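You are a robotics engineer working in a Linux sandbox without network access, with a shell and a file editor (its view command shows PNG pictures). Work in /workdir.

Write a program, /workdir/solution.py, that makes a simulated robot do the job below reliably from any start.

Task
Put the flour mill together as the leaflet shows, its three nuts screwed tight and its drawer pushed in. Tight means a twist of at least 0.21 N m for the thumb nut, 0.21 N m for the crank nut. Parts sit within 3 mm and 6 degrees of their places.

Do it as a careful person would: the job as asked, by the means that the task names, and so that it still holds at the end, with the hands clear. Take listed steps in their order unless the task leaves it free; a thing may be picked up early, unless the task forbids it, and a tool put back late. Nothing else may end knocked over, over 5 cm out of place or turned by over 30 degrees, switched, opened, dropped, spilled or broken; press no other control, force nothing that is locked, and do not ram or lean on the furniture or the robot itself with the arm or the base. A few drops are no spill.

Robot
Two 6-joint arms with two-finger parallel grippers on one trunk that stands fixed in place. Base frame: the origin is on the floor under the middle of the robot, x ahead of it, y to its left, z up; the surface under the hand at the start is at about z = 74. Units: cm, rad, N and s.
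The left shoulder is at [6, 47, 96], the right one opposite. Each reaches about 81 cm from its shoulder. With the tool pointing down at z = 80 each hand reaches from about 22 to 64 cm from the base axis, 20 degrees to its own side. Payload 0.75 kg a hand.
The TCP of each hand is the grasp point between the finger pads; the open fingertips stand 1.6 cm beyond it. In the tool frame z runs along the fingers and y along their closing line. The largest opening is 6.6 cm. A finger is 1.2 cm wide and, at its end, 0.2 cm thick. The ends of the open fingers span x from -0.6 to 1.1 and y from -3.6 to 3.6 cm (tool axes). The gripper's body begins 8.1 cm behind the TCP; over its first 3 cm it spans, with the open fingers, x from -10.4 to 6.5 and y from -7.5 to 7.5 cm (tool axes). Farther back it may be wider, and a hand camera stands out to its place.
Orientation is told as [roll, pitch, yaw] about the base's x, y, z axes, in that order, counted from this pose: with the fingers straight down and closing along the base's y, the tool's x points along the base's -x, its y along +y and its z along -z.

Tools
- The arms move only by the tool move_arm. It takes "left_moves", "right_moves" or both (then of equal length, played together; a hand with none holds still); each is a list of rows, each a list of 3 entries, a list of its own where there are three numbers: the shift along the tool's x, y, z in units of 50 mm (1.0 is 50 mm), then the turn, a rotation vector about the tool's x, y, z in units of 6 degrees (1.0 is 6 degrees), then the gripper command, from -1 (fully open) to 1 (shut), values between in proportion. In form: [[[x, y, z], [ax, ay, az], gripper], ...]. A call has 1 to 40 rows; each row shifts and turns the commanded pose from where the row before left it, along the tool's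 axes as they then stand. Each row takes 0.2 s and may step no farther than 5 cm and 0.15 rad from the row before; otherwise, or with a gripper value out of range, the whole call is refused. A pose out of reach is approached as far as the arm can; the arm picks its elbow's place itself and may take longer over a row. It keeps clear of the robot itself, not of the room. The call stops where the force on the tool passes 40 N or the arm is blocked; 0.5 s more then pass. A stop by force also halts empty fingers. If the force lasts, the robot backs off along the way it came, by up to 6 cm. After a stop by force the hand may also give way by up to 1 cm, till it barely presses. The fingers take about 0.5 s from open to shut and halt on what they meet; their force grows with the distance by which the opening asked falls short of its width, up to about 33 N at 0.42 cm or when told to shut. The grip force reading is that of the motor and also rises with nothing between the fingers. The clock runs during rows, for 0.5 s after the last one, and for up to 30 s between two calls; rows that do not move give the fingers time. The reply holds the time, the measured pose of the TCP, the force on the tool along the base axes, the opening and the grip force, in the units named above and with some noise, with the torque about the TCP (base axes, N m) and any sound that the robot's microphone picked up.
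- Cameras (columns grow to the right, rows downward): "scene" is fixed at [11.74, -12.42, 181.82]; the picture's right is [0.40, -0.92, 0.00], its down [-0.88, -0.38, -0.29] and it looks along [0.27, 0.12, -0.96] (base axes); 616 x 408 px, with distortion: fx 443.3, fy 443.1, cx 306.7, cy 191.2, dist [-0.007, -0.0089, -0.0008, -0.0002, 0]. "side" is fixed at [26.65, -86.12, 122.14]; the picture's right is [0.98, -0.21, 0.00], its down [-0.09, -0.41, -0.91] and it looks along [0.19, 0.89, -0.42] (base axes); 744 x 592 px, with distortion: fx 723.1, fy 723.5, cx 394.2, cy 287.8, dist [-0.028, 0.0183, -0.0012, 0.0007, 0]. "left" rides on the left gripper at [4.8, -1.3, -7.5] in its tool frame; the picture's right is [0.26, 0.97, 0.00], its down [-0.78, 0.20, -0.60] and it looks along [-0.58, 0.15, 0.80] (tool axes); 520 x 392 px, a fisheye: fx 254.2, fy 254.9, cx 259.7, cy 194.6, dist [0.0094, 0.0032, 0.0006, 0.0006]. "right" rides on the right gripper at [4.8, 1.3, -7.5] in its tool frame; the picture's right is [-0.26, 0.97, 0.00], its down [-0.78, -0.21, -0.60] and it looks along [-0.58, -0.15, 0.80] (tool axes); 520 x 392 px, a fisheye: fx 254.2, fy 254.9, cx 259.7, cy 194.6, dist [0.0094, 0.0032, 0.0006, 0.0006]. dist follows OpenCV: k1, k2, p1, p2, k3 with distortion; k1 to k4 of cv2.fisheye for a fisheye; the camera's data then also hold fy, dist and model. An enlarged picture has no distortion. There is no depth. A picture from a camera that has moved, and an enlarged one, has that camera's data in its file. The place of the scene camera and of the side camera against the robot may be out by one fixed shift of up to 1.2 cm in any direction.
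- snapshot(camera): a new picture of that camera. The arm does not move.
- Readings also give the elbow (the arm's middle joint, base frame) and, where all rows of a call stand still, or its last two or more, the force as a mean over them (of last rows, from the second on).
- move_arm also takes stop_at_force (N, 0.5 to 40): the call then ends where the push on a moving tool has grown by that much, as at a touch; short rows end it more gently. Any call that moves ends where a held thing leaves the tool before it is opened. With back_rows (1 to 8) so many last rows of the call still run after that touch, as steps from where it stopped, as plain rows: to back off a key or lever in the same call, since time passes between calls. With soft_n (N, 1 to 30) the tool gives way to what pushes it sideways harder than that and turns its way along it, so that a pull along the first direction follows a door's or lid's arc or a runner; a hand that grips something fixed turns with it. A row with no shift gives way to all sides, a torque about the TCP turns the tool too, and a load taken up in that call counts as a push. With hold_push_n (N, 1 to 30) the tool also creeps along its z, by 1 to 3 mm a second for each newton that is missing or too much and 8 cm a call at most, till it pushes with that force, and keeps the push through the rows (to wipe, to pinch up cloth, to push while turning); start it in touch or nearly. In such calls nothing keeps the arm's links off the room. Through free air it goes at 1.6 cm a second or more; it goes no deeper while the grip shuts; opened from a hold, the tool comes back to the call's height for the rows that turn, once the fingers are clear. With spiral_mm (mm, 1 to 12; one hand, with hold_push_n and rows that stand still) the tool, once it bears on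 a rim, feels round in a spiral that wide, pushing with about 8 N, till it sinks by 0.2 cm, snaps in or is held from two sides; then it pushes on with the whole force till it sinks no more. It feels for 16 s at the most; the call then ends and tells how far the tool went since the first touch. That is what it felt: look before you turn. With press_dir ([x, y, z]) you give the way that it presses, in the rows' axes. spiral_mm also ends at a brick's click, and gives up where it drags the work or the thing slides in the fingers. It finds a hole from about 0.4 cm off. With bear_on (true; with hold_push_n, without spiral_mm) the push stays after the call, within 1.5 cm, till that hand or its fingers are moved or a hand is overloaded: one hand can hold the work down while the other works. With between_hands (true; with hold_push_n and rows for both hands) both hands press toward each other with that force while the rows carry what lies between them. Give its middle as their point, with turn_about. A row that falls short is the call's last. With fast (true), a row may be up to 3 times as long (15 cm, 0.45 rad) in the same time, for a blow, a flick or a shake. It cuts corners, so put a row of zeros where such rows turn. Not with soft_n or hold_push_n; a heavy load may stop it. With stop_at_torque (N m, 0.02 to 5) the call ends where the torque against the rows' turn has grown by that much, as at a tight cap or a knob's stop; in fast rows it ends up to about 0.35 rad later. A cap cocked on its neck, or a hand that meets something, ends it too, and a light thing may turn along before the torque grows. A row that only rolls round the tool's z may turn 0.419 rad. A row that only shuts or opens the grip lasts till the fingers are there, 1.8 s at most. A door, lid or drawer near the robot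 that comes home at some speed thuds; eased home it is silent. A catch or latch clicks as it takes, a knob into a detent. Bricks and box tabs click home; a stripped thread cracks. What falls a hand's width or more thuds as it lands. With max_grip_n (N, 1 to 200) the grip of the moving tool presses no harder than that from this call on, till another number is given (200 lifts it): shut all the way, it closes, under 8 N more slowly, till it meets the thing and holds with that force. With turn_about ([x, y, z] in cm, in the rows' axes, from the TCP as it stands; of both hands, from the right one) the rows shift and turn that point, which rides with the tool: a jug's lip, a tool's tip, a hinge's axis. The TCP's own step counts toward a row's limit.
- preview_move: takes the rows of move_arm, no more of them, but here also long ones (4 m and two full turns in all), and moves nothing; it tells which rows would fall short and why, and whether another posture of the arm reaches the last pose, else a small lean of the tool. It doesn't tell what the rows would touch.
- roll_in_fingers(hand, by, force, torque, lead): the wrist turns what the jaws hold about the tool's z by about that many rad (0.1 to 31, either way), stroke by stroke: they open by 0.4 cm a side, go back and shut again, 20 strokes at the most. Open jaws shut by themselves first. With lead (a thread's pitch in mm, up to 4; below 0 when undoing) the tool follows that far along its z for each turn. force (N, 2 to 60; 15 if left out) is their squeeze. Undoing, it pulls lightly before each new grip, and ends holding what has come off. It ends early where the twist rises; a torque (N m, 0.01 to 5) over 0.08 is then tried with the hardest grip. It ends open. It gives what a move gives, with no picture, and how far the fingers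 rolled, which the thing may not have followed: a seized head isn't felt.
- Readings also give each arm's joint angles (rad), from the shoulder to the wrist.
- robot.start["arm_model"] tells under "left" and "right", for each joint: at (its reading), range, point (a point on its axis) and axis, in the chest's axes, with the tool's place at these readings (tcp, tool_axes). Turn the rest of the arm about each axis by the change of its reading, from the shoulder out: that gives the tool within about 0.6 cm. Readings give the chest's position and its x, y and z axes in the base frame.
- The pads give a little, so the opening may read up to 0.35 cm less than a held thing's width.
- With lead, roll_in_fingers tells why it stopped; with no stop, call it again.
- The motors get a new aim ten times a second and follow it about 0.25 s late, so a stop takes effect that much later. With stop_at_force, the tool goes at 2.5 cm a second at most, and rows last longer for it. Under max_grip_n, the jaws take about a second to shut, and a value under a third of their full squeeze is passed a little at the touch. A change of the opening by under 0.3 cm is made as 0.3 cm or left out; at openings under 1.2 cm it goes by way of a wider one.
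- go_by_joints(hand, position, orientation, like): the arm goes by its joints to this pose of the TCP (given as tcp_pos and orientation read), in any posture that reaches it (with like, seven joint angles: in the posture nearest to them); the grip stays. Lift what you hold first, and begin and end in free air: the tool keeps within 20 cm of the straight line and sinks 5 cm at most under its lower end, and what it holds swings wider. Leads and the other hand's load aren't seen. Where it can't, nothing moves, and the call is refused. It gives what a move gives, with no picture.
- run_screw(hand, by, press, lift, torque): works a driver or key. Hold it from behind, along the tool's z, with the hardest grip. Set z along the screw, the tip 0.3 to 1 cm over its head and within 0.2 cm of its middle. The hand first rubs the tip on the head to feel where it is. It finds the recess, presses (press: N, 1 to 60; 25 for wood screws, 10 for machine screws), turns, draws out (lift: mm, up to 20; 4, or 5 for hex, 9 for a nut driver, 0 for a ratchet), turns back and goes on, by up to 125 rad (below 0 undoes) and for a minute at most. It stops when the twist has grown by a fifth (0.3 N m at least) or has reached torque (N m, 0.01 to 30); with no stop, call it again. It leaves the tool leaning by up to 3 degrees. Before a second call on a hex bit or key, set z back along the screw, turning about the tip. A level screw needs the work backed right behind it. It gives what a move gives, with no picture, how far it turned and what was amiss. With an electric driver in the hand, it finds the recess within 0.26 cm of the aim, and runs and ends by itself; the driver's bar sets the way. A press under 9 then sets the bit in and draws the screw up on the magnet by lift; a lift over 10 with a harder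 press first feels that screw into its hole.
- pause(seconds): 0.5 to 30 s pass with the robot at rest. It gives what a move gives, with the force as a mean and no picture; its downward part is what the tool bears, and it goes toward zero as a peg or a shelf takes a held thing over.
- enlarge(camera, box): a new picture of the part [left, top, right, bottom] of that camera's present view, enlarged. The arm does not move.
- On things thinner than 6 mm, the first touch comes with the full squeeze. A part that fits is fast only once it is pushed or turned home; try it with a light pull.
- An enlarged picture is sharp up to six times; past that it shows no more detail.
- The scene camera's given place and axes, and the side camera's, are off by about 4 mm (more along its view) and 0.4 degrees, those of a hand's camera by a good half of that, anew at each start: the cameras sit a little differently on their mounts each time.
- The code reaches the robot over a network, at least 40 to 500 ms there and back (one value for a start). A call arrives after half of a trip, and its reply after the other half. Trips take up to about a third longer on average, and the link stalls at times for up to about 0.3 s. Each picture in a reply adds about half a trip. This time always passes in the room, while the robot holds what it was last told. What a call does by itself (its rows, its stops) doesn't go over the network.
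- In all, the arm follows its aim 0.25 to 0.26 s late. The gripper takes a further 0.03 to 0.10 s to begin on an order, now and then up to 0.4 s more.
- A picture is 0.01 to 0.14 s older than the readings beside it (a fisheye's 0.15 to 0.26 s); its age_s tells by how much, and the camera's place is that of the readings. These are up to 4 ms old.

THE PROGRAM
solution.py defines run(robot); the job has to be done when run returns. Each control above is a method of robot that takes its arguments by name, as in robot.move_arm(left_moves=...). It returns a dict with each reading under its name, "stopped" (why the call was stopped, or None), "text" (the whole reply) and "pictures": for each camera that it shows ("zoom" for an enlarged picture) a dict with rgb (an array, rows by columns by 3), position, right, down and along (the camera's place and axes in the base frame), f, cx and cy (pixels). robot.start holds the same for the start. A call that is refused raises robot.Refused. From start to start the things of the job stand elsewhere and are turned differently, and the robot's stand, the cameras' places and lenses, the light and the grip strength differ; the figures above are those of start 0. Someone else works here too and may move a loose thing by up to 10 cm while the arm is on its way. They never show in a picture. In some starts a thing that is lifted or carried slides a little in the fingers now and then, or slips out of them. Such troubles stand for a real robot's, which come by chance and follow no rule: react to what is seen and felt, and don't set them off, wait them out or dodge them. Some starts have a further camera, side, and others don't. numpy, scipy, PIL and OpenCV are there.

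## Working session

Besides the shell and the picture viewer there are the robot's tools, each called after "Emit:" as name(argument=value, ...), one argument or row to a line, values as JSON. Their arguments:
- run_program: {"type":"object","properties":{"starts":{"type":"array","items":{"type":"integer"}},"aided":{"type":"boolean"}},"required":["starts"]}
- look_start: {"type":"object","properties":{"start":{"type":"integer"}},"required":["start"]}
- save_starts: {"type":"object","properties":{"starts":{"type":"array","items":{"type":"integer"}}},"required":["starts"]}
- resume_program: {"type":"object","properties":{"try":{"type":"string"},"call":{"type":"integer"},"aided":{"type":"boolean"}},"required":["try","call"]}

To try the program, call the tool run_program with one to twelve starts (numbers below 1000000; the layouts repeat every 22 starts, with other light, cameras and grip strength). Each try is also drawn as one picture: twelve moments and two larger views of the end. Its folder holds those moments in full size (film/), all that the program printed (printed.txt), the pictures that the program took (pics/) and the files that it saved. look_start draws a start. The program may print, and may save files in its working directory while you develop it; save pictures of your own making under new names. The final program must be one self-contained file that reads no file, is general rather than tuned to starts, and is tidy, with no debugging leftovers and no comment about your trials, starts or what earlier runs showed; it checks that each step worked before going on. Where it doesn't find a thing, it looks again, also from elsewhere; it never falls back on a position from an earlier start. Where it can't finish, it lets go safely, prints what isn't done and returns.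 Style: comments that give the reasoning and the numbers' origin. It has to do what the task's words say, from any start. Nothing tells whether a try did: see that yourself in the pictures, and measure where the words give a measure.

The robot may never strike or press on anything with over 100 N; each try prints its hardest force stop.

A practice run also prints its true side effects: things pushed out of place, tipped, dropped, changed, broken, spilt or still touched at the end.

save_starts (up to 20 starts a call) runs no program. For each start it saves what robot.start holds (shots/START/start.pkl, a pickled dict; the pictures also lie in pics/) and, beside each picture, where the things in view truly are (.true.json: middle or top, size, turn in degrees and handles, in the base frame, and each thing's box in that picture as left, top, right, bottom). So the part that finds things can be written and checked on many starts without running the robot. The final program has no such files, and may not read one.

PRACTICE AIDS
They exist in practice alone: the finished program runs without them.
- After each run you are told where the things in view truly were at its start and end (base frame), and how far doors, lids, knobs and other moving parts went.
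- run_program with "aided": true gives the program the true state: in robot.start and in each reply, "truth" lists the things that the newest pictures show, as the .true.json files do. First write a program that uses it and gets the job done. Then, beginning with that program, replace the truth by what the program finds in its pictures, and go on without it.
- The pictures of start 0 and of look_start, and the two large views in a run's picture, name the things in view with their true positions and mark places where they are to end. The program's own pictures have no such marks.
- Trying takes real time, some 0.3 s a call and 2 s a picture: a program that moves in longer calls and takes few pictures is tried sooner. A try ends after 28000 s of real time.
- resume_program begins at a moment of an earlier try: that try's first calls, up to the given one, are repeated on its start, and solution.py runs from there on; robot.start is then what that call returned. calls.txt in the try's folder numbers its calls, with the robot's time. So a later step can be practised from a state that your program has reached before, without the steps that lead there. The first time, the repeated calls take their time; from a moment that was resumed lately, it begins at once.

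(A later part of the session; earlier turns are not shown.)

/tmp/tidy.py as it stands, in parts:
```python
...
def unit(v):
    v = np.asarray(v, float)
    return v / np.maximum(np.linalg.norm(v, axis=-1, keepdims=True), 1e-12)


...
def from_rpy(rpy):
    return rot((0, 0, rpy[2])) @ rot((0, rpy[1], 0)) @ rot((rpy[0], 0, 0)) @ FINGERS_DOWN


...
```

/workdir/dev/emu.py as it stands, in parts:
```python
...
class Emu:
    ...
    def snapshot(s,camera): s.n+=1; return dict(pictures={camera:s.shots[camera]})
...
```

```bash
cd /workdir; awk '/aside thumb nut \[ 34. -12/,/##### lower/' runs/050_start82/log.txt | cut -c1-150 | grep -v 'sink\|over ' | head -90; awk '/##### burr housing/,/aside housing \[37/' runs/050_start82/log.txt | cut -c1-150 | grep -v 'sink\|over ' | head -120
```

```text
  aside thumb nut [ 34. -12.] 0
  take thumb nut right (0, 35) -0.73 345 315
   fit 126 base      ri f 254 sup 0.65 odd 2.6 n  650 d [-1.1  4.1  1.   0.3  0.3  0.1] 0.06s
   fit 126 housing   ri f 254 sup 0.72 odd 2.9 n  144 d [-1.3 -0.8  1.2 -0.3  0.3 -0. ] 0.01s
   fit 126 hopper    ri f 254 sup 0.40 odd 0.9 n   54 d [-0.   0.1 -0.5  0.1  0.1  0.1] 0.01s
   fit 126 thumb nut ri f 254 sup 0.06 odd 0.6 n  165 d [ 0.1 -0.2 -0.   0.  -0.  -0. ] 0.01s
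   fit 126 thumb nut ri f 254 sup 0.17 odd 2.0 n  160 d [ 3.   5.2 -0.  -0.   0.  -0.8] 0.01s
   fit 127 thumb nut ri f1211 sup 0.10 odd 1.8 n  313 d [-0.6 -0.2 -0.1  0.  -0.1 -0.3] 0.04s
   fit 127 thumb nut ri f1211 sup 0.22 odd 3.2 n  194 d [46.1 10.1 -0.1 -0.  -0.1 10.3] 0.03s
!! the thumb nut is not where it was call 127 clock 224.7
      truth: flour mill base [48.2, -13.0, 83.5] yaw -69.0 tilt 0
      truth: thumb nut [32.5, -16.1, 74.7] yaw -81.0 tilt 0
      truth: thumb nut [33.9, 18.2, 74.7] yaw -127.0 tilt 0
base: the thumb nut is not where it was; trying again
   fit 130 base      sc f1892 sup 0.61 odd 2.7 n  874 d [-0.2 -1.  -0.2 -0.  -0.1  0. ] 0.04s
   fit 131 board     sc f1135 sup 0.79 odd 0.7 n  524 d [-0.  -0.1  0.2 -0.  -0.  -0. ] 0.04s
   fit 132 leaflet   sc f 915 sup 0.80 odd 1.2 n  819 d [ 0.  -0.1  0.1 -0.  -0.   0. ] 0.04s
   fit 133 housing   sc f2783 sup 0.74 odd 0.5 n  732 d [-0. -0. -0.  0. -0.  0.] 0.03s
   fit 134 drawer    sc f2775 sup 0.56 odd 0.9 n 1092 d [-0.1 -0.1 -0.3  0.   0.  -0. ] 0.04s
   fit 135 crank     sc f2779 sup 0.60 odd 0.4 n  370 d [ 0. -0. -0. -0. -0. -0.] 0.02s
   fit 136 hopper    sc f2783 sup 0.75 odd 0.3 n  899 d [ 0.  0.  0. -0.  0. -0.] 0.04s
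   fit 137 bridge    sc f2775 sup 0.77 odd 0.3 n  564 d [0.  0.  0.1 0.  0.  0. ] 0.02s
   fit 138 burr      sc f2775 sup 0.66 odd 0.3 n  264 d [-0.   0.  -0.1  0.  -0.   0. ] 0.02s
   fit 139 crank nut sc f2779 sup 0.63 odd 0.4 n   98 d [-0.  -0.  -0.   0.  -0.  -0.1] 0.02s
   fit 140 spindle   sc f2775 sup 0.53 odd 0.9 n  183 d [ 0.1  0.  -0.1  0.  -0.  -0.1] 0.02s
   fit 141 spacer    sc f2772 sup 0.49 odd 0.4 n   92 d [ 0.  0. -0.  0. -0. -0.] 0.01s
   fit 142 spacer    sc f2765 sup 0.46 odd 0.4 n  113 d [ 0.  0. -0.  0.  0. -0.] 0.01s
   fit 143 bushing   sc f2775 sup 0.49 odd 0.2 n  251 d [-0.  0.  0. -0.  0.  0.] 0.02s
   fit 144 bushing   sc f2769 sup 0.49 odd 0.2 n  262 d [ 0.  0.  0. -0.  0. -0.] 0.02s
   fit 145 thumb nut sc f2772 sup 0.57 odd 0.1 n  259 d [-0.  0.  0. -0. -0. -0.] 0.02s
   fit 147 thumb nut sc f2783 sup 0.66 odd 0.5 n  258 d [ 1.5  1.3  0.1 -0.1 -0.   0.4] 0.03s
    guess thumb nut [ 32.85 -16.54  74.  ] 0 score 0.265 merit 0.66 colour 0.24 n 258
    redness 1.0 0.33333334 0.31428573
   fit 152 board     le f 254 sup 0.60 odd 0.8 n  203 d [ 0.6 -0.7  0.7 -0.1 -0.   0.1] 0.03s
   fit 152 base      le f 254 sup 0.60 odd 1.3 n  528 d [ 0.2 -0.7  0.2 -0.   0.1 -0.1] 0.02s
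   fit 152 spindle   le f 254 sup 0.43 odd 0.1 n   59 d [-0. -0. -0. -0.  0. -0.] 0.01s
   fit 152 housing   le f 254 sup 0.60 odd 0.6 n   50 d [-0.2  0.1 -0.3  0.   0.  -0. ] 0.01s
   fit 152 bridge    le f 254 sup 0.77 odd 0.8 n  201 d [-0.  -0.1 -0.3  0.  -0.   0. ] 0.01s
   fit 152 spacer    le f 254 sup 0.61 odd 0.3 n   65 d [-0.   0.  -0.1  0.  -0.   0. ] 0.01s
   fit 152 spacer    le f 254 sup 0.57 odd 0.4 n   64 d [-0.1 -0.  -0.1  0.  -0.  -0. ] 0.01s
   fit 152 burr      le f 254 sup 0.52 odd 0.2 n   91 d [-0.  0.  0.  0. -0.  0.] 0.01s
   fit 152 crank nut le f 254 sup 0.64 odd 0.4 n   40 d [-0.  -0.  -0.1 -0.  -0.  -0. ] 0.01s
   fit 152 crank nut le f 254 sup 0.70 odd 0.3 n   40 d [-0.5 -0.7 -0.   0.  -0.  -0.3] 0.01s
   fit 152 bushing   le f 254 sup 0.57 odd 0.4 n   86 d [ 0.  -0.  -0.2 -0.  -0.   0. ] 0.01s
   fit 152 bushing   le f 254 sup 0.54 odd 0.3 n   89 d [ 0.   0.  -0.1  0.  -0.   0. ] 0.01s
    redness -1.0 0.026846848 0.061728396
   fit 158 leaflet   ri f 254 sup 0.71 odd 2.2 n  219 d [ 0.6 -1.8 -2.4 -0.3 -0.2  0. ] 0.02s
   fit 158 base      ri f 254 sup 0.53 odd 5.5 n  557 d [-0.1  3.1  0.7  0.1  0.1 -0.2] 0.03s
   fit 158 housing   ri f 254 sup 0.53 odd 3.4 n  220 d [ 1.7  0.1 -0.1 -0.  -0.  -0. ] 0.01s
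   fit 158 housing   ri f 254 sup 0.57 odd 1.0 n  223 d [ 2.8  0.1  0.2  0.   0.  -0.2] 0.01s
   fit 158 drawer    ri f 254 sup 0.47 odd 1.7 n  207 d [ 0.2 -0.2  0.7 -0.   0.1  0. ] 0.01s
   fit 158 crank     ri f 254 sup 0.43 odd 0.6 n  128 d [ 0.  -0.1  0.2 -0.   0.   0. ] 0.01s
   fit 158 hopper    ri f 254 sup 0.36 odd 2.2 n  290 d [ 0.3  0.   0.4  0.  -0.  -0.1] 0.02s
   fit 158 hopper    ri f 254 sup 0.40 odd 0.9 n  289 d [ 2.5 -0.9 -0.   0.   0.  -0.3] 0.02s
   fit 158 burr      ri f 254 sup 0.34 odd 0.6 n   60 d [-0.1 -0.1  0.5  0.   0.   0. ] 0.01s
   fit 158 burr      ri f 254 sup 0.45 odd 1.4 n   60 d [-2.1  3.4  0.3  0.   0.  -0. ] 0.01s
   fit 158 crank nut ri f 254 sup 0.43 odd 0.6 n   33 d [-0.   0.3  0.3  0.   0.  -0.2] 0.01s
   fit 158 crank nut ri f 254 sup 0.54 odd 1.0 n   33 d [-0.7  3.1  0.1  0.   0.   0.2] 0.01s
   fit 158 thumb nut ri f 254 sup 0.66 odd 0.7 n   95 d [ 0.   0.1  0.3  0.   0.  -0. ] 0.01s
    redness -1.0 -0.010752688 0.39777753
base move 4.4 1.1 [  45.2   -10.15 -102.36] []
   fit 162 leaflet   ri f 254 sup 0.76 odd 2.4 n  107 d [ 3.  -1.2 -1.5 -0.1 -0.4 -0.1] 0.04s
   fit 162 base      ri f 254 sup 0.66 odd 2.4 n  796 d [-1.1  0.1  0.9 -0.3  0.1  0.4] 0.04s
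   fit 162 crank nut ri f 254 sup 0.55 odd 0.6 n   21 d [ 0.1 -0.7 -0.1 -0.  -0.  -0.6] 0.01s
   fit 162 thumb nut ri f 254 sup 0.44 odd 1.8 n   89 d [ 0.3 -0.1 -0.9  0.  -0.1  0.1] 0.01s
   fit 162 thumb nut ri f 254 sup 0.49 odd 0.7 n   91 d [ 1.6 -1.  -0.1  0.  -0.  -0. ] 0.01s
   fit 163 base      ri f 254 sup 0.68 odd 0.5 n  797 d [ 0.1 -0.1  0.2 -0.  -0.   0. ] 0.05s
   fit 166 base      ri f 254 sup 0.66 odd 0.6 n  795 d [ 0.  -0.2  0.1  0.   0.   0. ] 0.04s
   drag 4 0.45 0.57 [19.7, 1.2, -0.7]
   drag 5 0.84 0.57 [20.3, -5.8, -0.1]
   drag 8 0.36 0.57 [15.3, -8.6, 0.0]
   drag 9 -0.7 0.62 [12.3, -4.6, -6.3]
   drag 7 0.1 0.57 [11.3, -10.4, 1.0]
   drag 7 -0.57 0.32 [12.4, -6.1, -0.9]
   fit 184 board     sc f1135 sup 0.80 odd 0.4 n  525 d [-0.  -0.   0.1  0.  -0.  -0. ] 0.04s
   fit 185 leaflet   sc f 915 sup 0.80 odd 0.9 n  819 d [-0.  -0.   0.1 -0.   0.   0. ] 0.04s
   fit 186 housing   sc f2783 sup 0.74 odd 0.4 n  732 d [-0. -0. -0.  0. -0.  0.] 0.03s
   fit 187 drawer    sc f2775 sup 0.57 odd 0.7 n 1092 d [-0.1 -0.1 -0.2  0.   0.  -0. ] 0.04s
   fit 188 crank     sc f2779 sup 0.60 odd 0.3 n  370 d [-0. -0. -0. -0. -0. -0.] 0.02s
   fit 189 hopper    sc f2783 sup 0.75 odd 0.3 n  900 d [-0.  0.  0. -0.  0.  0.] 0.04s
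   fit 190 bridge    sc f2775 sup 0.77 odd 0.3 n  564 d [ 0.  0.  0.  0.  0. -0.] 0.03s
   fit 191 burr      sc f2775 sup 0.66 odd 2.4 n  264 d [ 1.9 -2.9  0.1  0.  -0.  -0. ] 0.04s
   fit 192 crank nut sc f2783 sup 0.63 odd 1.4 n   96 d [ 0.6 -1.2  0.1  0.  -0.   0.6] 0.04s
   fit 193 spindle   sc f2775 sup 0.53 odd 0.7 n  181 d [ 0.   0.  -0.1  0.  -0.  -0. ] 0.02s
   fit 194 spacer    sc f2772 sup 0.49 odd 0.3 n   92 d [ 0.  0. -0.  0. -0. -0.] 0.01s
   fit 195 spacer    sc f2765 sup 0.46 odd 0.3 n  113 d [-0.  0. -0.  0.  0. -0.] 0.01s
   fit 196 bushing   sc f2775 sup 0.48 odd 0.2 n  251 d [-0.  0.  0. -0.  0.  0.] 0.02s
   fit 197 bushing   sc f2769 sup 0.49 odd 0.2 n  262 d [ 0.  0.  0. -0.  0. -0.] 0.02s
   fit 198 thumb nut sc f2783 sup 0.64 odd 2.9 n  258 d [-1.6  1.4 -0.   0.  -0.   0.5] 0.04s
   fit 199 thumb nut sc f2772 sup 0.57 odd 0.1 n  259 d [ 0.  0.  0. -0. -0.  0.] 0.02s
##### burr housing clock 594.7 cpu 115
== saved 400 burr_housing clock 594.7
  take housing right (270, 42) -1.97 180 180
   fit 404 leaflet   ri f 254 sup 0.69 odd 1.4 n   64 d [-0.2 -1.5 -2.1 -0.2 -0.1  0.1] 0.04s
   fit 404 mill      ri f 254 sup 0.46 odd 5.0 n  523 d [-2.2  2.   1.6 -0.6  0.1 -0.2] 0.05s
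   fit 404 mill      ri f 254 sup 0.54 odd 2.6 n  512 d [-5.1  3.   1.3 -0.2  0.2 -0.5] 0.06s
   fit 404 housing   ri f 254 sup 0.69 odd 4.7 n  531 d [-3.7 -0.  -0.3 -0.  -0.1  0.2] 0.02s
   fit 404 hopper    ri f 254 sup 0.58 odd 7.2 n  386 d [ 4.4 -0.9  1.2 -0.4 -0.1  0.4] 0.02s
   fit 404 thumb nut ri f 254 sup 0.21 odd 0.7 n   87 d [ 0.3 -0.4 -0.2 -0.  -0.   0. ] 0.01s
   fit 404 thumb nut ri f 254 sup 0.35 odd 1.5 n   86 d [ 4.1 -2.2 -0.1 -0.  -0.  -0.1] 0.01s
   fit 405 housing   ri f 363 sup 0.70 odd 2.1 n  669 d [ 0.1 -0.3  0.1 -0.2  0.  -0. ] 0.04s
   fit 408 housing   ri f 320 sup 0.66 odd 1.2 n  639 d [ 0.3  0.3  0.3 -0.1  0.  -0. ] 0.06s
   fit 417 housing   ri f 254 sup 0.64 odd 1.0 n  617 d [ 0.2 -0.9  0.7  0.6  0.  -0.2] 0.08s
!! the right arm was stopped: stopped in row 22 (right hand): the held thing left the tool; the commanded pose is now the measured one call 419 clock 
      truth: burr housing [36.9, -20.2, 77.0] yaw -36.0 tilt 17
      truth: thumb nut [44.1, -29.1, 1.0] yaw 61.0 tilt 16
      truth: flour mill leaflet [69.0, -28.9, 87.3] yaw -90.0 tilt 0
burr housing: the right arm was stopped: stopped in row 22 (right hand): the held thing left the tool; the commanded pose is now the measured one; try
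   fit 423 housing   ri f 905 sup 0.16 odd 0.6 n  170 d [-0.5 -0.9  0.3 -0.1  0.2 -0.5] 0.05s
   fit 424 housing   ri f 543 sup 0.12 odd 3.5 n  245 d [-4.3 -2.4  0.2  0.9  2.6  3.6] 0.05s
   fit 424 housing   ri f 543 sup 0.23 odd 2.8 n  171 d [ -4.5   7.2  -4.1 -17.5   1.2   3.2] 0.05s
   fit 425 housing   si f4621 sup 0.17 odd 4.7 n  281 d [ 6.6 -6.5 -4.1  8.4 -4.  -0.8] 0.05s
   fit 425 housing   si f4621 sup 0.26 odd 4.6 n  234 d [10.8 44.4  7.6  0.5 16.7  1.7] 0.06s
   fit 426 housing   si f4666 sup 0.30 odd 5.3 n  291 d [-28.8  23.4 -12.3  -0.9   7.3   0.8] 0.05s
   fit 427 housing   sc f2704 sup 0.16 odd 1.0 n  592 d [ 1.3 -0.1 -0.3 -0.3  0.5 -1. ] 0.10s
   fit 428 housing   sc f2426 sup 0.13 odd 2.9 n  612 d [-1.5  3.6  1.4  0.1 -1.  -0.1] 0.09s
   fit 428 housing   sc f2426 sup 0.18 odd 2.0 n  654 d [ 5.2  7.6 -0.9 -4.4  2.2 -6.3] 0.09s
   fit 431 mill      sc f1736 sup 0.61 odd 6.9 n  718 d [ 3.7 -4.9  0.1 -0.  -0.   0.7] 0.11s
   fit 432 board     sc f1135 sup 0.80 odd 0.5 n  525 d [-0.  -0.   0.1 -0.  -0.  -0. ] 0.04s
   fit 433 leaflet   sc f 915 sup 0.80 odd 0.8 n  820 d [ 0.   0.1  0.  -0.   0.  -0. ] 0.05s
   fit 434 drawer    sc f2775 sup 0.57 odd 0.5 n 1093 d [-0.1 -0.  -0.1  0.   0.  -0. ] 0.04s
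   fit 435 crank     sc f2779 sup 0.61 odd 0.2 n  368 d [-0. -0. -0. -0.  0. -0.] 0.02s
   fit 436 hopper    sc f2783 sup 0.32 odd 3.9 n  903 d [-3.  -0.2  0.1  0.   0.   0.9] 0.07s
   fit 436 hopper    sc f2783 sup 0.75 odd 1.9 n  898 d [-5.7  0.6  0.  -0.   0.  -0.1] 0.04s
   fit 437 bridge    sc f2775 sup 0.77 odd 0.3 n  564 d [-0.  0.  0.  0.  0. -0.] 0.03s
   fit 438 crank nut sc f2779 sup 0.63 odd 0.6 n   96 d [-0.3 -0.5  0.  -0.  -0.  -0.2] 0.04s
   fit 439 spacer    sc f2772 sup 0.49 odd 0.2 n   92 d [-0.  0. -0.  0.  0. -0.] 0.01s
   fit 440 spacer    sc f2765 sup 0.45 odd 0.3 n  113 d [-0.  0. -0.  0.  0. -0.] 0.01s
   fit 441 bushing   sc f2769 sup 0.49 odd 0.2 n  261 d [-0. -0.  0. -0.  0. -0.] 0.02s
   fit 442 thumb nut sc f2783 sup 0.10 odd 0.4 n  258 d [-0. -0.  0.  0.  0.  0.] 0.02s
   fit 442 thumb nut sc f2783 sup 0.24 odd 1.9 n  258 d [ 1.2 -5.6 -0.   0.  -0.  -1.2] 0.04s
   fit 443 thumb nut sc f2772 sup 0.57 odd 0.0 n  259 d [-0.  0.  0. -0. -0. -0.] 0.02s
   fit 445 housing   sc f2783 sup 0.36 odd 4.2 n  550 d [ 0.7 -9.2 10.9 -1.2 -0.6  7.7] 0.05s
    guess housing [ 37.3  -20.71  74.  ] 140 score 0.136 merit 0.34 colour 0.64 n 550
   fit 446 housing   sc f2741 sup 0.20 odd 1.6 n  641 d [ 2.4 -0.6  0.4 -0.1 -0.7  2. ] 0.04s
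    guess housing [22.27 -4.06 74.  ] 39 score 0.135 merit 0.20 colour 0.71 n 641
   fit 447 housing   sc f2783 sup 0.29 odd 1.5 n  612 d [-0.9 -5.6  2.3 -0.3  0.3 -0.3] 0.05s
    guess housing [ 37.09 -21.47  74.  ] 159 score 0.118 merit 0.29 colour 0.58 n 612
   fit 448 housing   sc f2775 sup 0.12 odd 1.5 n  519 d [ 0.7  0.7  0.4 -0.5  0.1  4.6] 0.04s
    guess housing [ 82.72 -46.87  74.  ] 96 score 0.115 merit 0.12 colour 0.44 n 519
   fit 449 housing   sc f2786 sup 0.24 odd 1.6 n  591 d [ 2.9 -3.1 -0.7 -0.  -0.3  5.1] 0.05s
    guess housing [ 37.09 -21.47  74.  ] 121 score 0.114 merit 0.24 colour 0.60 n 591
   fit 450 thumb nut sc f4143 sup 0.14 odd 2.0 n  244 d [ 2.8  6.7 -7.9  0.1  0.2  0.2] 0.03s
    guess thumb nut [ 60.38 -73.35  74.  ] 0 score 0.058 merit 0.14 colour 0.29 n 244
   fit 451 thumb nut sc f4148 sup 0.14 odd 1.0 n  245 d [-3.3  3.5 -1.5 -0.2 -0.  -0.1] 0.04s
    guess thumb nut [ 57.11 -72.55  74.  ] 0 score 0.056 merit 0.14 colour 0.31 n 245
   fit 452 thumb nut sc f2772 sup 0.14 odd 0.6 n  240 d [ 2.8 -0.5 -1.2 -0.   0.   0.3] 0.03s
    guess thumb nut [42.46 21.1  76.  ] 0 score 0.054 merit 0.14 colour 0.25 n 240
   fit 453 thumb nut sc f2775 sup 0.13 odd 0.4 n  251 d [ 0.6  1.4 -0.8 -0.   0.   0.4] 0.03s
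    guess thumb nut [68.97  7.07 76.  ] 0 score 0.049 merit 0.13 colour 0.21 n 251
   fit 454 thumb nut sc f2783 sup 0.14 odd 1.0 n  255 d [ 0.2  2.5  5.4 -0.  -0.  -0.6] 0.03s
    guess thumb nut [50.37  0.27 76.  ] 0 score 0.049 merit 0.14 colour 0.24 n 255
   fit 467 thumb nut sc f2775 sup 0.13 odd 0.5 n  250 d [ 1.8 -0.4  1.   0.   0.1 -1.1] 0.03s
    guess thumb nut [50.91 12.54 76.  ] 0 score 0.053 merit 0.13 colour 0.26 n 250
   fit 468 thumb nut sc f2772 sup 0.15 odd 0.5 n  252 d [ 0.4  1.2 -1.4  0.   0.   1.2] 0.04s
    guess thumb nut [68.99  7.11 76.  ] 0 score 0.043 merit 0.15 colour 0.20 n 252
   fit 469 thumb nut sc f2772 sup 0.14 odd 0.6 n  247 d [ 1.1 -0.8  0.2  0.   0.  -2. ] 0.03s
    guess thumb nut [42.67 21.13 76.  ] 0 score 0.043 merit 0.14 colour 0.25 n 247
   fit 470 thumb nut sc f4148 sup 0.14 odd 0.2 n  243 d [ 0.6  0.6 -0.4  0.1 -0.   0.3] 0.03s
    guess thumb nut [ 56.78 -72.16  74.  ] 0 score 0.042 merit 0.14 colour 0.31 n 243
   fit 471 thumb nut sc f3912 sup 0.16 odd 0.9 n  244 d [-0.2 -0.2 -1.8  0.3  0.2 -0.8] 0.03s
    guess thumb nut [ 60.64 -72.14  74.  ] 0 score 0.042 merit 0.16 colour 0.30 n 244
   fit 473 thumb nut si f4662 sup 0.68 odd 1.9 n  148 d [ 2.  -6.8 -3.7  0.5  0.   2.9] 0.03s
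    guess thumb nut [33.5  23.01 74.  ] 0 score 0.080 merit 0.68 colour 0.53 n 148
   fit 474 thumb nut si f4621 sup 0.25 odd 2.2 n  186 d [-3.7  2.9  7.6 -0.7 -0.1 -0. ] 0.07s
    guess thumb nut [43.04 27.88 74.  ] 0 score 0.066 merit 0.25 colour 0.07 n 186
   fit 475 thumb nut si f4617 sup 0.24 odd 0.7 n  147 d [-1.3  0.7  1.5 -0.3  0.1 -0.9] 0.04s
    guess thumb nut [42.   25.58 74.  ] 0 score 0.059 merit 0.24 colour 0.21 n 147
   fit 476 thumb nut si f4625 sup 0.23 odd 1.0 n  167 d [1.8 0.6 4.9 0.1 0.1 0.4] 0.08s
    guess thumb nut [58.13 33.31 74.  ] 0 score 0.057 merit 0.23 colour 0.10 n 167
   fit 477 thumb nut si f4617 sup 0.17 odd 1.7 n  185 d [ 6.5 -3.7 -5.1  0.1  0.1 -0.1] 0.03s
    guess thumb nut [63.09  3.54 76.  ] 0 score 0.056 merit 0.17 colour 0.23 n 185
  aside housing [ 40. -24.] 0
  take housing right (120, 42) -1.32 180 0
   fit 481 leaflet   ri f 254 sup 0.77 odd 1.0 n  129 d [ 0.1 -0.5 -1.3 -0.1  0.  -0. ] 0.04s
   fit 481 mill      ri f 254 sup 0.47 odd 4.8 n  575 d [-0.5  2.2  1.3 -0.4 -0.  -0.1] 0.06s
   fit 481 mill      ri f 254 sup 0.55 odd 2.6 n  563 d [-4.3  3.5  1.  -0.1  0.1  0.2] 0.07s
   fit 481 housing   ri f 254 sup 0.26 odd 1.2 n  526 d [ 0.6 -0.3 -0.2  0.1 -0.   0.1] 0.03s
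   fit 481 housing   ri f 254 sup 0.33 odd 3.3 n  505 d [ 3.1  8.6 -0.2  0.  -0.1 -4.9] 0.03s
   fit 482 housing   ri f 374 sup 0.24 odd 2.6 n  666 d [ 1.7 -0.9  0.1 -0.1  0.1 -0.2] 0.07s
   fit 482 housing   ri f 374 sup 0.35 odd 3.1 n  636 d [ 2.8  7.5 -0.3  0.1  0.  -6.3] 0.05s
!! the housing is not where it was call 482 clock 684.6
      truth: thumb nut [44.2, -29.3, 0.7] yaw 61.0 tilt 0
burr housing: the housing is not where it was; trying again
   fit 483 housing   ri f1367 sup 0.26 odd 3.6 n  304 d [-0.7  4.   0.3  0.   1.8  2.3] 0.06s
   fit 484 housing   ri f 965 sup 0.10 odd 2.5 n  363 d [ 0.4  2.2  1.3 -0.  -2.8  0.3] 0.07s
   fit 484 housing   ri f 965 sup 0.20 odd 3.8 n  332 d [ 6.7 16.6 -4.6  1.3  9.4 -5.6] 0.06s
   fit 487 housing   sc f2704 sup 0.16 odd 0.8 n  586 d [ 0.7  0.  -0.2  0.9  0.8  0.5] 0.08s
   fit 487 housing   sc f2704 sup 0.23 odd 3.9 n  409 d [ 10.2  -9.7 -13.4  -3.8  -9.5   1.9] 0.06s
   fit 488 housing   sc f2397 sup 0.14 odd 2.7 n  639 d [-0.9  3.6  0.1  0.3 -1.4 -1.8] 0.10s
   fit 491 mill      sc f1736 sup 0.59 odd 6.4 n  719 d [ 3.6 -4.2  0.2  0.  -0.   0.1] 0.09s
   fit 492 board     sc f1135 sup 0.80 odd 0.4 n  525 d [-0. -0.  0.  0. -0. -0.] 0.04s
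   fit 493 leaflet   sc f 915 sup 0.80 odd 0.5 n  820 d [-0.  0.  0. -0.  0. -0.] 0.04s
   fit 494 drawer    sc f2775 sup 0.58 odd 0.5 n 1091 d [-0.1 -0.  -0.1  0.   0.  -0. ] 0.04s
   fit 495 crank     sc f2779 sup 0.61 odd 0.2 n  368 d [-0.  0. -0. -0.  0. -0.] 0.03s
   fit 496 hopper    sc f2783 sup 0.75 odd 0.3 n  899 d [ 0. -0.  0. -0.  0.  0.] 0.05s
   fit 497 bridge    sc f2775 sup 0.77 odd 0.3 n  564 d [-0.  0.  0.  0.  0. -0.] 0.03s
   fit 498 crank nut sc f2779 sup 0.63 odd 0.1 n   98 d [ 0. -0. -0.  0. -0.  0.] 0.02s
   fit 499 spacer    sc f2772 sup 0.50 odd 0.2 n   92 d [-0.  0. -0.  0.  0. -0.] 0.01s
   fit 500 spacer    sc f2765 sup 0.46 odd 0.3 n  114 d [ 0.   0.  -0.   0.   0.  -0.1] 0.01s
   fit 501 bushing   sc f2769 sup 0.49 odd 0.2 n  261 d [-0. -0.  0. -0.  0. -0.] 0.02s
   fit 502 thumb nut sc f2772 sup 0.61 odd 1.9 n  245 d [  7.3 -20.3   0.   -0.    0.   -0. ] 0.03s
   fit 503 thumb nut sc f2772 sup 0.57 odd 0.0 n  258 d [-0.  0.  0. -0. -0. -0.] 0.02s
   fit 505 housing   sc f2786 sup 0.28 odd 3.3 n  616 d [-0.4 -5.1 10.4 -1.  -0.8  1.7] 0.05s
    guess housing [ 37.17 -20.92  74.  ] 140 score 0.134 merit 0.28 colour 0.63 n 616
   fit 506 housing   sc f2741 sup 0.20 odd 1.6 n  643 d [ 3.4 -0.8  2.3  0.1 -0.7  2. ] 0.05s
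    guess housing [22.27 -4.06 74.  ] 39 score 0.132 merit 0.20 colour 0.70 n 643
   fit 507 housing   sc f2786 sup 0.27 odd 2.1 n  614 d [-0.3 -5.5  6.6 -0.5 -0.3 -2.7] 0.05s
    guess housing [ 37.23 -21.26  74.  ] 159 score 0.118 merit 0.27 colour 0.60 n 614
   fit 508 housing   sc f2779 sup 0.18 odd 1.5 n  640 d [-1.1  2.4 -2.4  0.5  0.4  1.7] 0.05s
```

```bash
cd /workdir; for s in 70 78 85 76 71 77; do echo == $s; awk '/base move/,/##### lower/' runs/050_start$s/log.txt | grep 'base move\|drag\|!!\|truth: flour mill base' | cut -c1-150; done; sed -n 1,3p runs/050_start85/calls.txt | cut -c1-300
```

```text
== 70
base move 3.6 1.0 [  50.99    5.59 -104.63] []
   drag 4 1.47 0.6 [-8.1, 22.4, 5.5]
!! the left arm was stopped: stopped in row 3 (left hand): the arm was blocked; the commanded pose is now the measured one call 64 clock 112.3
      truth: flour mill base [51.2, 8.7, 83.5] yaw -94.0 tilt 0
base move 2.8 1.0 [ 50.43   6.36 -74.84] []
   drag 4 0.79 0.57 [17.2, 0.4, -2.3]
   drag 6 0.23 0.26 [16.3, 4.4, 0.0]
!! the base does not slide call 114 clock 181.1
      truth: flour mill base [49.4, 8.5, 83.5] yaw -82.0 tilt 0
base move 1.6 1.0 [ 49.57   6.65 -94.94] []
   drag 4 1.28 0.6 [0.9, 12.9, -0.3]
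   drag 8 -0.27 0.6 [11.7, 8.4, -3.0]
   drag 7 -0.42 0.6 [5.3, 12.1, 1.1]
      truth: flour mill base [47.8, 6.5, 83.5] yaw -94.0 tilt 0
== 78
base move 7.6 1.4 [  55.07   -0.51 -110.57] ['crank']
   drag 4 1.01 0.58 [19.4, -9.5, -2.8]
   drag 7 0.37 0.61 [16.7, 0.7, -2.9]
   drag 8 1.51 0.58 [18.9, -15.8, 0.2]
   drag 12 1.3 0.62 [18.9, -6.7, -0.1]
!! the left arm was stopped: stopped in row 3 (left hand): the arm was blocked; the commanded pose is now the measured one call 99 clock 163.2
      truth: flour mill base [54.8, 2.3, 83.5] yaw -99.0 tilt 0
base move 2.2 1.0 [  54.21    1.21 -115.14] []
   drag 4 0.27 0.58 [20.3, 6.4, -5.9]
   drag 5 0.7 0.58 [18.7, 3.7, -4.2]
      truth: flour mill base [53.4, 1.9, 83.5] yaw -109.0 tilt 0
== 85
base move 10.1 2.0 [  52.97    1.09 -122.93] ['thumb nut', 'hopper']
!! the hopper is not where it was call 53 clock 90.2
base move 9.8 1.6 [  52.89    1.04 -122.55] ['thumb nut']
   drag 4 1.28 0.57 [-0.1, 9.9, 1.0]
!! the left arm was stopped: stopped in row 3 (left hand): the arm was blocked; the commanded pose is now the measured one call 132 clock 180.4
      truth: flour mill base [56.7, 9.6, 83.5] yaw -94.0 tilt 0
base move 9.2 1.2 [  54.06    1.95 -116.91] []
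   drag 4 1.56 0.57 [9.1, 4.6, -0.3]
!! the left arm was stopped: stopped in row 3 (left hand): the arm was blocked; the commanded pose is now the measured one call 184 clock 247.2
      truth: flour mill base [56.6, 9.3, 83.5] yaw -94.0 tilt 0
base move 9.0 1.2 [  53.9     1.66 -117.36] []
   drag 4 1.5 0.57 [-5.9, 18.4, 7.0]
!! the left arm was stopped: stopped in row 3 (left hand): the arm was blocked; the commanded pose is now the measured one call 234 clock 314.2
      truth: flour mill base [56.4, 8.9, 83.5] yaw -95.0 tilt 0
base move 8.8 1.1 [  54.51    2.3  -114.3 ] []
   drag 4 1.54 0.57 [-8.2, 20.8, 4.1]
!! the left arm was stopped: stopped in row 3 (left hand): the arm was blocked; the commanded pose is now the measured one call 284 clock 381.9
      truth: flour mill base [56.2, 8.3, 83.5] yaw -95.0 tilt 0
base move 8.4 1.1 [  54.3     1.72 -114.62] []
   drag 4 1.52 0.57 [-8.8, 20.5, 7.2]
!! the left arm was stopped: stopped in row 3 (left hand): the arm was blocked; the commanded pose is now the measured one call 337 clock 452.6
      truth: flour mill base [56.0, 7.7, 83.5] yaw -95.0 tilt 0
== 76
base move 37.9 2.6 [43.62 -4.36 54.5 ] [43.42 -8.18 27.92] ['thumb nut']
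   drag 4 0.26 0.57 [17.3, 4.2, -4.6]
   drag 5 0.49 0.59 [16.2, 2.0, -3.4]
   drag 6 0.51 0.59 [15.2, -3.7, -1.8]
   drag 8 -0.31 0.59 [12.5, -7.4, -2.9]
   drag 7 -0.18 0.59 [11.1, -6.4, -0.6]
base move 25.9 1.1 [45.51 -7.2  21.42] []
   drag 4 0.93 0.59 [-14.0, -4.3, 0.9]
   drag 7 -2.78 0.62 [-3.8, 4.4, -14.1]
   drag 4 -1.76 0.59 [-11.9, -9.0, 3.4]
   drag 1 -0.23 0.57 [-7.2, -8.3, 4.6]
   drag 0 1.3 0.57 [-1.9, 0.7, 0.8]
   drag 4 1.06 0.57 [-4.4, 8.6, 2.1]
   drag 7 -3.0 0.62 [4.6, 14.2, -6.1]
   drag 4 -1.84 0.59 [-3.9, -2.3, -0.5]
base move 20.0 1.0 [47.94 -6.72  8.15] []
   drag 4 0.04 0.59 [-9.1, -19.8, 4.3]
   drag 4 -0.34 0.59 [-11.9, -17.7, 2.8]
      truth: flour mill base [46.9, -6.2, 83.5] yaw 9.0 tilt 0
== 71
base move 1.9 1.0 [ 45.7   -9.94 -76.54] []
   drag 4 -0.14 0.57 [19.1, -17.4, -5.9]
   drag 4 0.11 0.57 [18.8, -14.8, -6.9]
      truth: flour mill base [45.6, -9.9, 83.5] yaw -79.0 tilt 0
== 77
base move 4.4 1.5 [ 50.97  -5.52 -89.21] ['thumb nut']
   drag 4 0.76 0.57 [-12.3, -22.7, 6.9]
   drag 6 0.81 0.59 [-8.9, -25.8, 2.6]
   drag 9 0.17 0.59 [-4.3, -23.3, 1.9]
   drag 9 -0.0 0.59 [-6.4, -26.4, 3.8]
   drag 9 -0.0 0.59 [-4.9, -26.2, 3.1]
      truth: flour mill base [51.1, -6.1, 83.5] yaw -94.0 tilt 0
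1 0.8 s go_by_joints
2 3.9 s move_arm
3 4.8 s move_arm
```

```bash
cd /workdir; sed -n 122,136p runs/050_start85/calls.txt | cut -c1-200; grep -n 'hopper' runs/050_start85/log.txt | head -20 | cut -c1-150
```

```text
122 170.5 s pause
123 170.6 s snapshot
124 171.9 s move_arm
125 172.9 s move_arm
126 173.7 s move_arm
127 174.5 s move_arm
128 175.5 s move_arm
129 176.7 s move_arm
130 178.2 s move_arm
131 179.6 s move_arm
132 180.4 s go_by_joints
133 181.2 s move_arm
134 182.8 s move_arm
135 184.6 s move_arm
136 190.6 s move_arm
17:   fit 24 hopper    sc f2630 sup 0.82 odd 0.5 n  835 d [ 1.2  1.3  0.5 -0.2 -0.1  0. ] 0.05s
18:    guess hopper [55.35 -7.35 74.  ] 0 score 0.348 merit 0.82 colour 0.58 n 835
66:   fit 48 hopper    ri f 254 sup 0.46 odd 1.4 n  309 d [ 0.3 -0.   0.2  0.   0.   0. ] 0.02s
69:base move 10.1 2.0 [  52.97    1.09 -122.93] ['thumb nut', 'hopper']
70:  aside hopper [ 52. -24.] 0
71:  take hopper right (90, 0) -0.18 90 120
74:   fit 52 hopper    ri f 254 sup 0.13 odd 0.7 n  545 d [-0.4  0.3  0.2 -0.   0.  -0. ] 0.02s
75:   fit 53 hopper    ri f 516 sup 0.10 odd 1.3 n  787 d [-0.2  0.5  0.6  0.   0.1 -0.1] 0.07s
76:   fit 53 hopper    ri f 516 sup 0.16 odd 2.4 n  789 d [-19.7 -14.9   0.9   0.    0.1  -4.6] 0.06s
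77:!! the hopper is not where it was call 53 clock 90.2
78:      truth: hopper [51.6, -15.4, 76.6] yaw 76.0 tilt 0
80:base: the hopper is not where it was; trying again
98:   fit 73 hopper    sc f2623 sup 0.76 odd 0.4 n  877 d [ 0.7  1.4  0.8 -0.  -0.   0.1] 0.05s
99:    guess hopper [ 52.58 -16.11  74.  ] 0 score 0.361 merit 0.76 colour 0.57 n 877
123:   fit 84 hopper    ri f 254 sup 0.47 odd 0.7 n  322 d [ 0.1 -0.   0.1 -0.  -0.  -0. ] 0.02s
133:   fit 90 hopper    le f 254 sup 0.36 odd 0.1 n   40 d [-0. -0.  0.  0. -0. -0.] 0.01s
145:   fit 106 hopper    le f 254 sup 0.58 odd 3.7 n  217 d [ 1.1  0.5  0.5  0.  -0.1 -0.1] 0.02s
155:   fit 119 hopper    le f 254 sup 0.44 odd 3.1 n  357 d [ 0.8 -0.5  0.7 -0.1  0.1  0.1] 0.02s
156:   fit 119 hopper    le f 254 sup 0.56 odd 1.4 n  353 d [ 3.4 -2.1  0.1 -0.   0.   0.3] 0.02s
170:   fit 143 hopper    sc f2627 sup 0.75 odd 7.4 n  877 d [-3.3  2.3  0.4 -0.   0.   0.5] 0.06s
```

```bash
cd /workdir; cat > solution.py <<'E'
import sys; sys.path.insert(0,'/workdir/dev')
from lib import *
def show(tag,r):
    print(tag,r['left_tcp_pos'],r['left_orientation'],'F',r['left_ft_force'],'gap',r['left_finger_gap'],'q',r['left_joint angles'],r['stopped'],r.get('clock'))
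def run(robot):
    r=robot.start; show('start',r)
    R=from_rpy(r['left_orientation'])
    d=unit(np.array([-0.35,-0.94,0]))@R
    for k in range(8):
        r=robot.move_arm(left_moves=[[list(d*0.4/5),[0,0,0],1]]*4); show('slow%d'%k,r)
        if r['stopped']: print(r['text']); break
    R=from_rpy(r['left_orientation']); d=unit(np.array([-0.35,-0.94,0]))@R
    for n in (10,15,20):
        r=robot.move_arm(left_moves=[[[0,0,0],[0,0,0],1]]*10,hold_push_n=n,press_dir=list(d)); show('push%d'%n,r); print(r['text'][:300])
    r=robot.snapshot(camera='side')
E
```

```text
(no output)
```

Emit:
resume_program(
  try="050_start85",
  call=130,
  aided=true,
)

```text
start 85: the program ran to its end; ended at 191 s after 8 calls; force stops 0; side effects: fm base is still touched; picture: runs/051_start85/film.png
truly, at the start (base frame, cm): flour mill base middle [57.2, 10.8, 83.5], turned -92.0 degrees; flour drawer middle [45.8, -35.8, 76.2], turned -15.0 degrees; bushing middle [61.7, 46.0, 76.9], turned -95.0 degrees; bushing middle [61.1, 40.0, 76.9], turned -95.0 degrees; spindle middle [67.3, 29.5, 82.1], turned -95.0 degrees; cone burr middle [60.0, 32.6, 77.6], turned -95.0 degrees; burr housing middle [42.2, -18.4, 76.3], turned 100.0 degrees; hopper middle [54.5, -6.1, 76.6], turned 66.0 degrees; spacer middle [69.1, 45.4, 80.4], turned -95.0 degrees; spacer middle [68.6, 39.4, 80.4], turned -95.0 degrees; bridge bar middle [53.7, 40.7, 77.2], turned -95.0 degrees; crank middle [42.4, 7.3, 76.9], turned 28.0 degrees; thumb nut middle [41.9, -4.6, 74.7], turned 101.0 degrees; thumb nut middle [42.0, 17.2, 74.7], turned 78.0 degrees; crank nut middle [53.1, 28.7, 77.3], turned 85.0 degrees; mill parts board middle [60.9, 37.0, 76.0], turned -95.0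 degrees
truly, at the end (base frame, cm): flour mill base middle [56.9, 5.6, 83.5], turned -84.0 degrees; flour drawer middle [45.8, -35.8, 76.2], turned -15.0 degrees; bushing middle [61.7, 46.0, 76.9], turned -95.0 degrees; bushing middle [61.1, 40.0, 76.9], turned -95.0 degrees; spindle middle [67.3, 29.5, 82.1], turned -95.0 degrees; cone burr middle [60.0, 32.6, 77.6], turned -95.0 degrees; burr housing middle [42.2, -18.4, 76.3], turned 100.0 degrees; hopper middle [51.6, -15.4, 76.6], turned 76.0 degrees; spacer middle [69.1, 45.4, 80.4], turned -95.0 degrees; spacer middle [68.6, 39.4, 80.4], turned -95.0 degrees; bridge bar middle [53.7, 40.7, 77.2], turned -95.0 degrees; crank middle [42.4, 7.3, 76.9], turned 28.0 degrees; thumb nut middle [45.0, -8.5, 74.7], turned 84.0 degrees; thumb nut middle [42.0, 17.2, 74.7], turned 78.0 degrees; crank nut middle [53.1, 28.7, 77.3], turned 85.0 degrees; flour mill leaflet middle [74.9, -12.0, 87.3], turned -90.0 degrees
 0.935, 0.0, 0.892, -0.103, 0.747, 0.243] None 182.4
slow3 [57.33, 2.27, 84.59] [-0.033, -0.576, -0.526] F [13.0, -11.9, 1.9] gap 0.57 q [0.742, 0.967, 0.0, 0.833, -0.12, 0.775, 0.267] stopped in row 4 (left hand): the arm was blocked; the commanded pose is now the measured one 183.8
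clock: 183.8
left_tcp_pos: [57.33, 2.27, 84.59]
left_orientation: [-0.033, -0.576, -0.526]
left_ft_force: [13.0, -11.9, 1.9]
left_moment: [0.18, 0.05, 0.05]
left_finger_gap: 0.57
left_grip_force: 33.1
left_joint angles: [0.742, 0.967, 0.0, 0.833, -0.12, 0.775, 0.267]
left_elbow: [26.7, 27.99, 108.11]
right_tcp_pos: [22.22, -49.33, 107.6]
right_orientation: [0.0, 0.028, -0.192]
right_ft_force: [0.5, -0.1, 0.3]
right_moment: [0.01, 0.0, -0.03]
right_finger_gap: 6.58
right_grip_force: 0.2
right_joint angles: [-0.145, -0.628, 0.0, 2.072, 0.002, 1.726, 0.047]
right_elbow: [-6.69, -45.22, 123.77]
left joints allow a turn about the tool's z of: [3.316, -2.793]
chest position: [-0.01, -0.01, 96.0]
chest axes: [[1.0, -0.0002, 0.0], [0.0002, 1.0, 0.0], [0.0, 0.0, 1.0]]
stops so far: 1
stopped in row 4 (left hand): the arm was blocked; the commanded pose is now the measured one
push10 [57.53, 1.96, 84.58] [-0.032, -0.553, -0.482] F [-20.7, 23.9, 2.8] gap 0.55 q [0.75, 1.012, 0.0, 0.737, -0.143, 0.855, 0.321] None 186.4
clock: 186.4
left_tcp_pos: [57.53, 1.96, 84.58]
left_orientation: [-0.032, -0.553, -0.482]
left_ft_force: [-20.7, 23.9, 2.8]
left_mean force: [-13.14, 14.91, 1.88]
left_moment: [-0.3, 0.1, -0.03]
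left_finger_gap: 0.55
left_grip_force: 32.9
left_joint angles: [0.75, 1.012, 0.0, 0.737, -0.143, 0.855, 
push15 [58.24, 1.08, 84.47] [-0.014, -0.555, -0.475] F [-17.2, 24.3, 2.7] gap 0.55 q [0.761, 1.103, 0.0, 0.56, -0.168, 0.948, 0.344] None 189.0
clock: 189.0
left_tcp_pos: [58.24, 1.08, 84.47]
left_orientation: [-0.014, -0.555, -0.475]
left_ft_force: [-17.2, 24.3, 2.7]
left_mean force: [-18.12, 23.18, 2.75]
left_moment: [-0.13, 0.03, -0.07]
left_finger_gap: 0.55
left_grip_force: 33.0
left_joint angles: [0.761, 1.103, 0.0, 0.56, -0.168, 0.948
push20 [58.78, 0.36, 84.49] [-0.003, -0.558, -0.461] F [-5.4, 17.3, 0.8] gap 0.25 q [0.768, 1.243, 0.0, 0.281, -0.178, 1.087, 0.346] None 190.6
clock: 190.6
left_tcp_pos: [58.78, 0.36, 84.49]
left_orientation: [-0.003, -0.558, -0.461]
left_ft_force: [-5.4, 17.3, 0.8]
left_mean force: [-10.64, 20.11, 1.72]
left_moment: [-0.2, -0.03, -0.11]
left_finger_gap: 0.25
left_grip_force: 32.8
left_joint angles: [0.768, 1.243, 0.0, 0.281, -0.178, 1.087
```

```bash
cd /workdir; grep '^start\|^slow\|^push' runs/051_start85/printed.txt | cut -c1-250; grep -v '^left\|^right\|^chest\|^clock' runs/051_start85/printed.txt | tail -8 | cut -c1-300
```

```text
start [57.28, 5.87, 84.71] [-0.045, -0.571, -0.555] F [0.3, 10.4, 1.4] gap 0.57 q [0.684, 0.855, 0.0, 1.045, -0.04, 0.672, 0.14] None 178.2
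slow0 [57.44, 5.11, 84.65] [-0.045, -0.574, -0.545] F [-12.4, 24.9, 5.7] gap 0.57 q [0.695, 0.881, 0.0, 0.998, -0.058, 0.691, 0.169] None 179.6
slow1 [57.42, 4.26, 84.65] [-0.04, -0.574, -0.532] F [-9.6, 24.9, 3.9] gap 0.57 q [0.71, 0.904, 0.0, 0.951, -0.084, 0.716, 0.213] None 181.0
slow2 [57.37, 3.29, 84.65] [-0.038, -0.573, -0.525] F [-10.0, 25.3, 4.0] gap 0.57 q [0.726, 0.935, 0.0, 0.892, -0.103, 0.747, 0.243] None 182.4
slow3 [57.33, 2.27, 84.59] [-0.033, -0.576, -0.526] F [13.0, -11.9, 1.9] gap 0.57 q [0.742, 0.967, 0.0, 0.833, -0.12, 0.775, 0.267] stopped in row 4 (left hand): the arm was blocked; the commanded pose is now the measured one 183.8
push10 [57.53, 1.96, 84.58] [-0.032, -0.553, -0.482] F [-20.7, 23.9, 2.8] gap 0.55 q [0.75, 1.012, 0.0, 0.737, -0.143, 0.855, 0.321] None 186.4
push15 [58.24, 1.08, 84.47] [-0.014, -0.555, -0.475] F [-17.2, 24.3, 2.7] gap 0.55 q [0.761, 1.103, 0.0, 0.56, -0.168, 0.948, 0.344] None 189.0
push20 [58.78, 0.36, 84.49] [-0.003, -0.558, -0.461] F [-5.4, 17.3, 0.8] gap 0.25 q [0.768, 1.243, 0.0, 0.281, -0.178, 1.087, 0.346] None 190.6
slow1 [57.42, 4.26, 84.65] [-0.04, -0.574, -0.532] F [-9.6, 24.9, 3.9] gap 0.57 q [0.71, 0.904, 0.0, 0.951, -0.084, 0.716, 0.213] None 181.0
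slow2 [57.37, 3.29, 84.65] [-0.038, -0.573, -0.525] F [-10.0, 25.3, 4.0] gap 0.57 q [0.726, 0.935, 0.0, 0.892, -0.103, 0.747, 0.243] None 182.4
slow3 [57.33, 2.27, 84.59] [-0.033, -0.576, -0.526] F [13.0, -11.9, 1.9] gap 0.57 q [0.742, 0.967, 0.0, 0.833, -0.12, 0.775, 0.267] stopped in row 4 (left hand): the arm was blocked; the commanded pose is now the measured one 183.8
stops so far: 1
stopped in row 4 (left hand): the arm was blocked; the commanded pose is now the measured one
push10 [57.53, 1.96, 84.58] [-0.032, -0.553, -0.482] F [-20.7, 23.9, 2.8] gap 0.55 q [0.75, 1.012, 0.0, 0.737, -0.143, 0.855, 0.321] None 186.4
push15 [58.24, 1.08, 84.47] [-0.014, -0.555, -0.475] F [-17.2, 24.3, 2.7] gap 0.55 q [0.761, 1.103, 0.0, 0.56, -0.168, 0.948, 0.344] None 189.0
push20 [58.78, 0.36, 84.49] [-0.003, -0.558, -0.461] F [-5.4, 17.3, 0.8] gap 0.25 q [0.768, 1.243, 0.0, 0.281, -0.178, 1.087, 0.346] None 190.6
```

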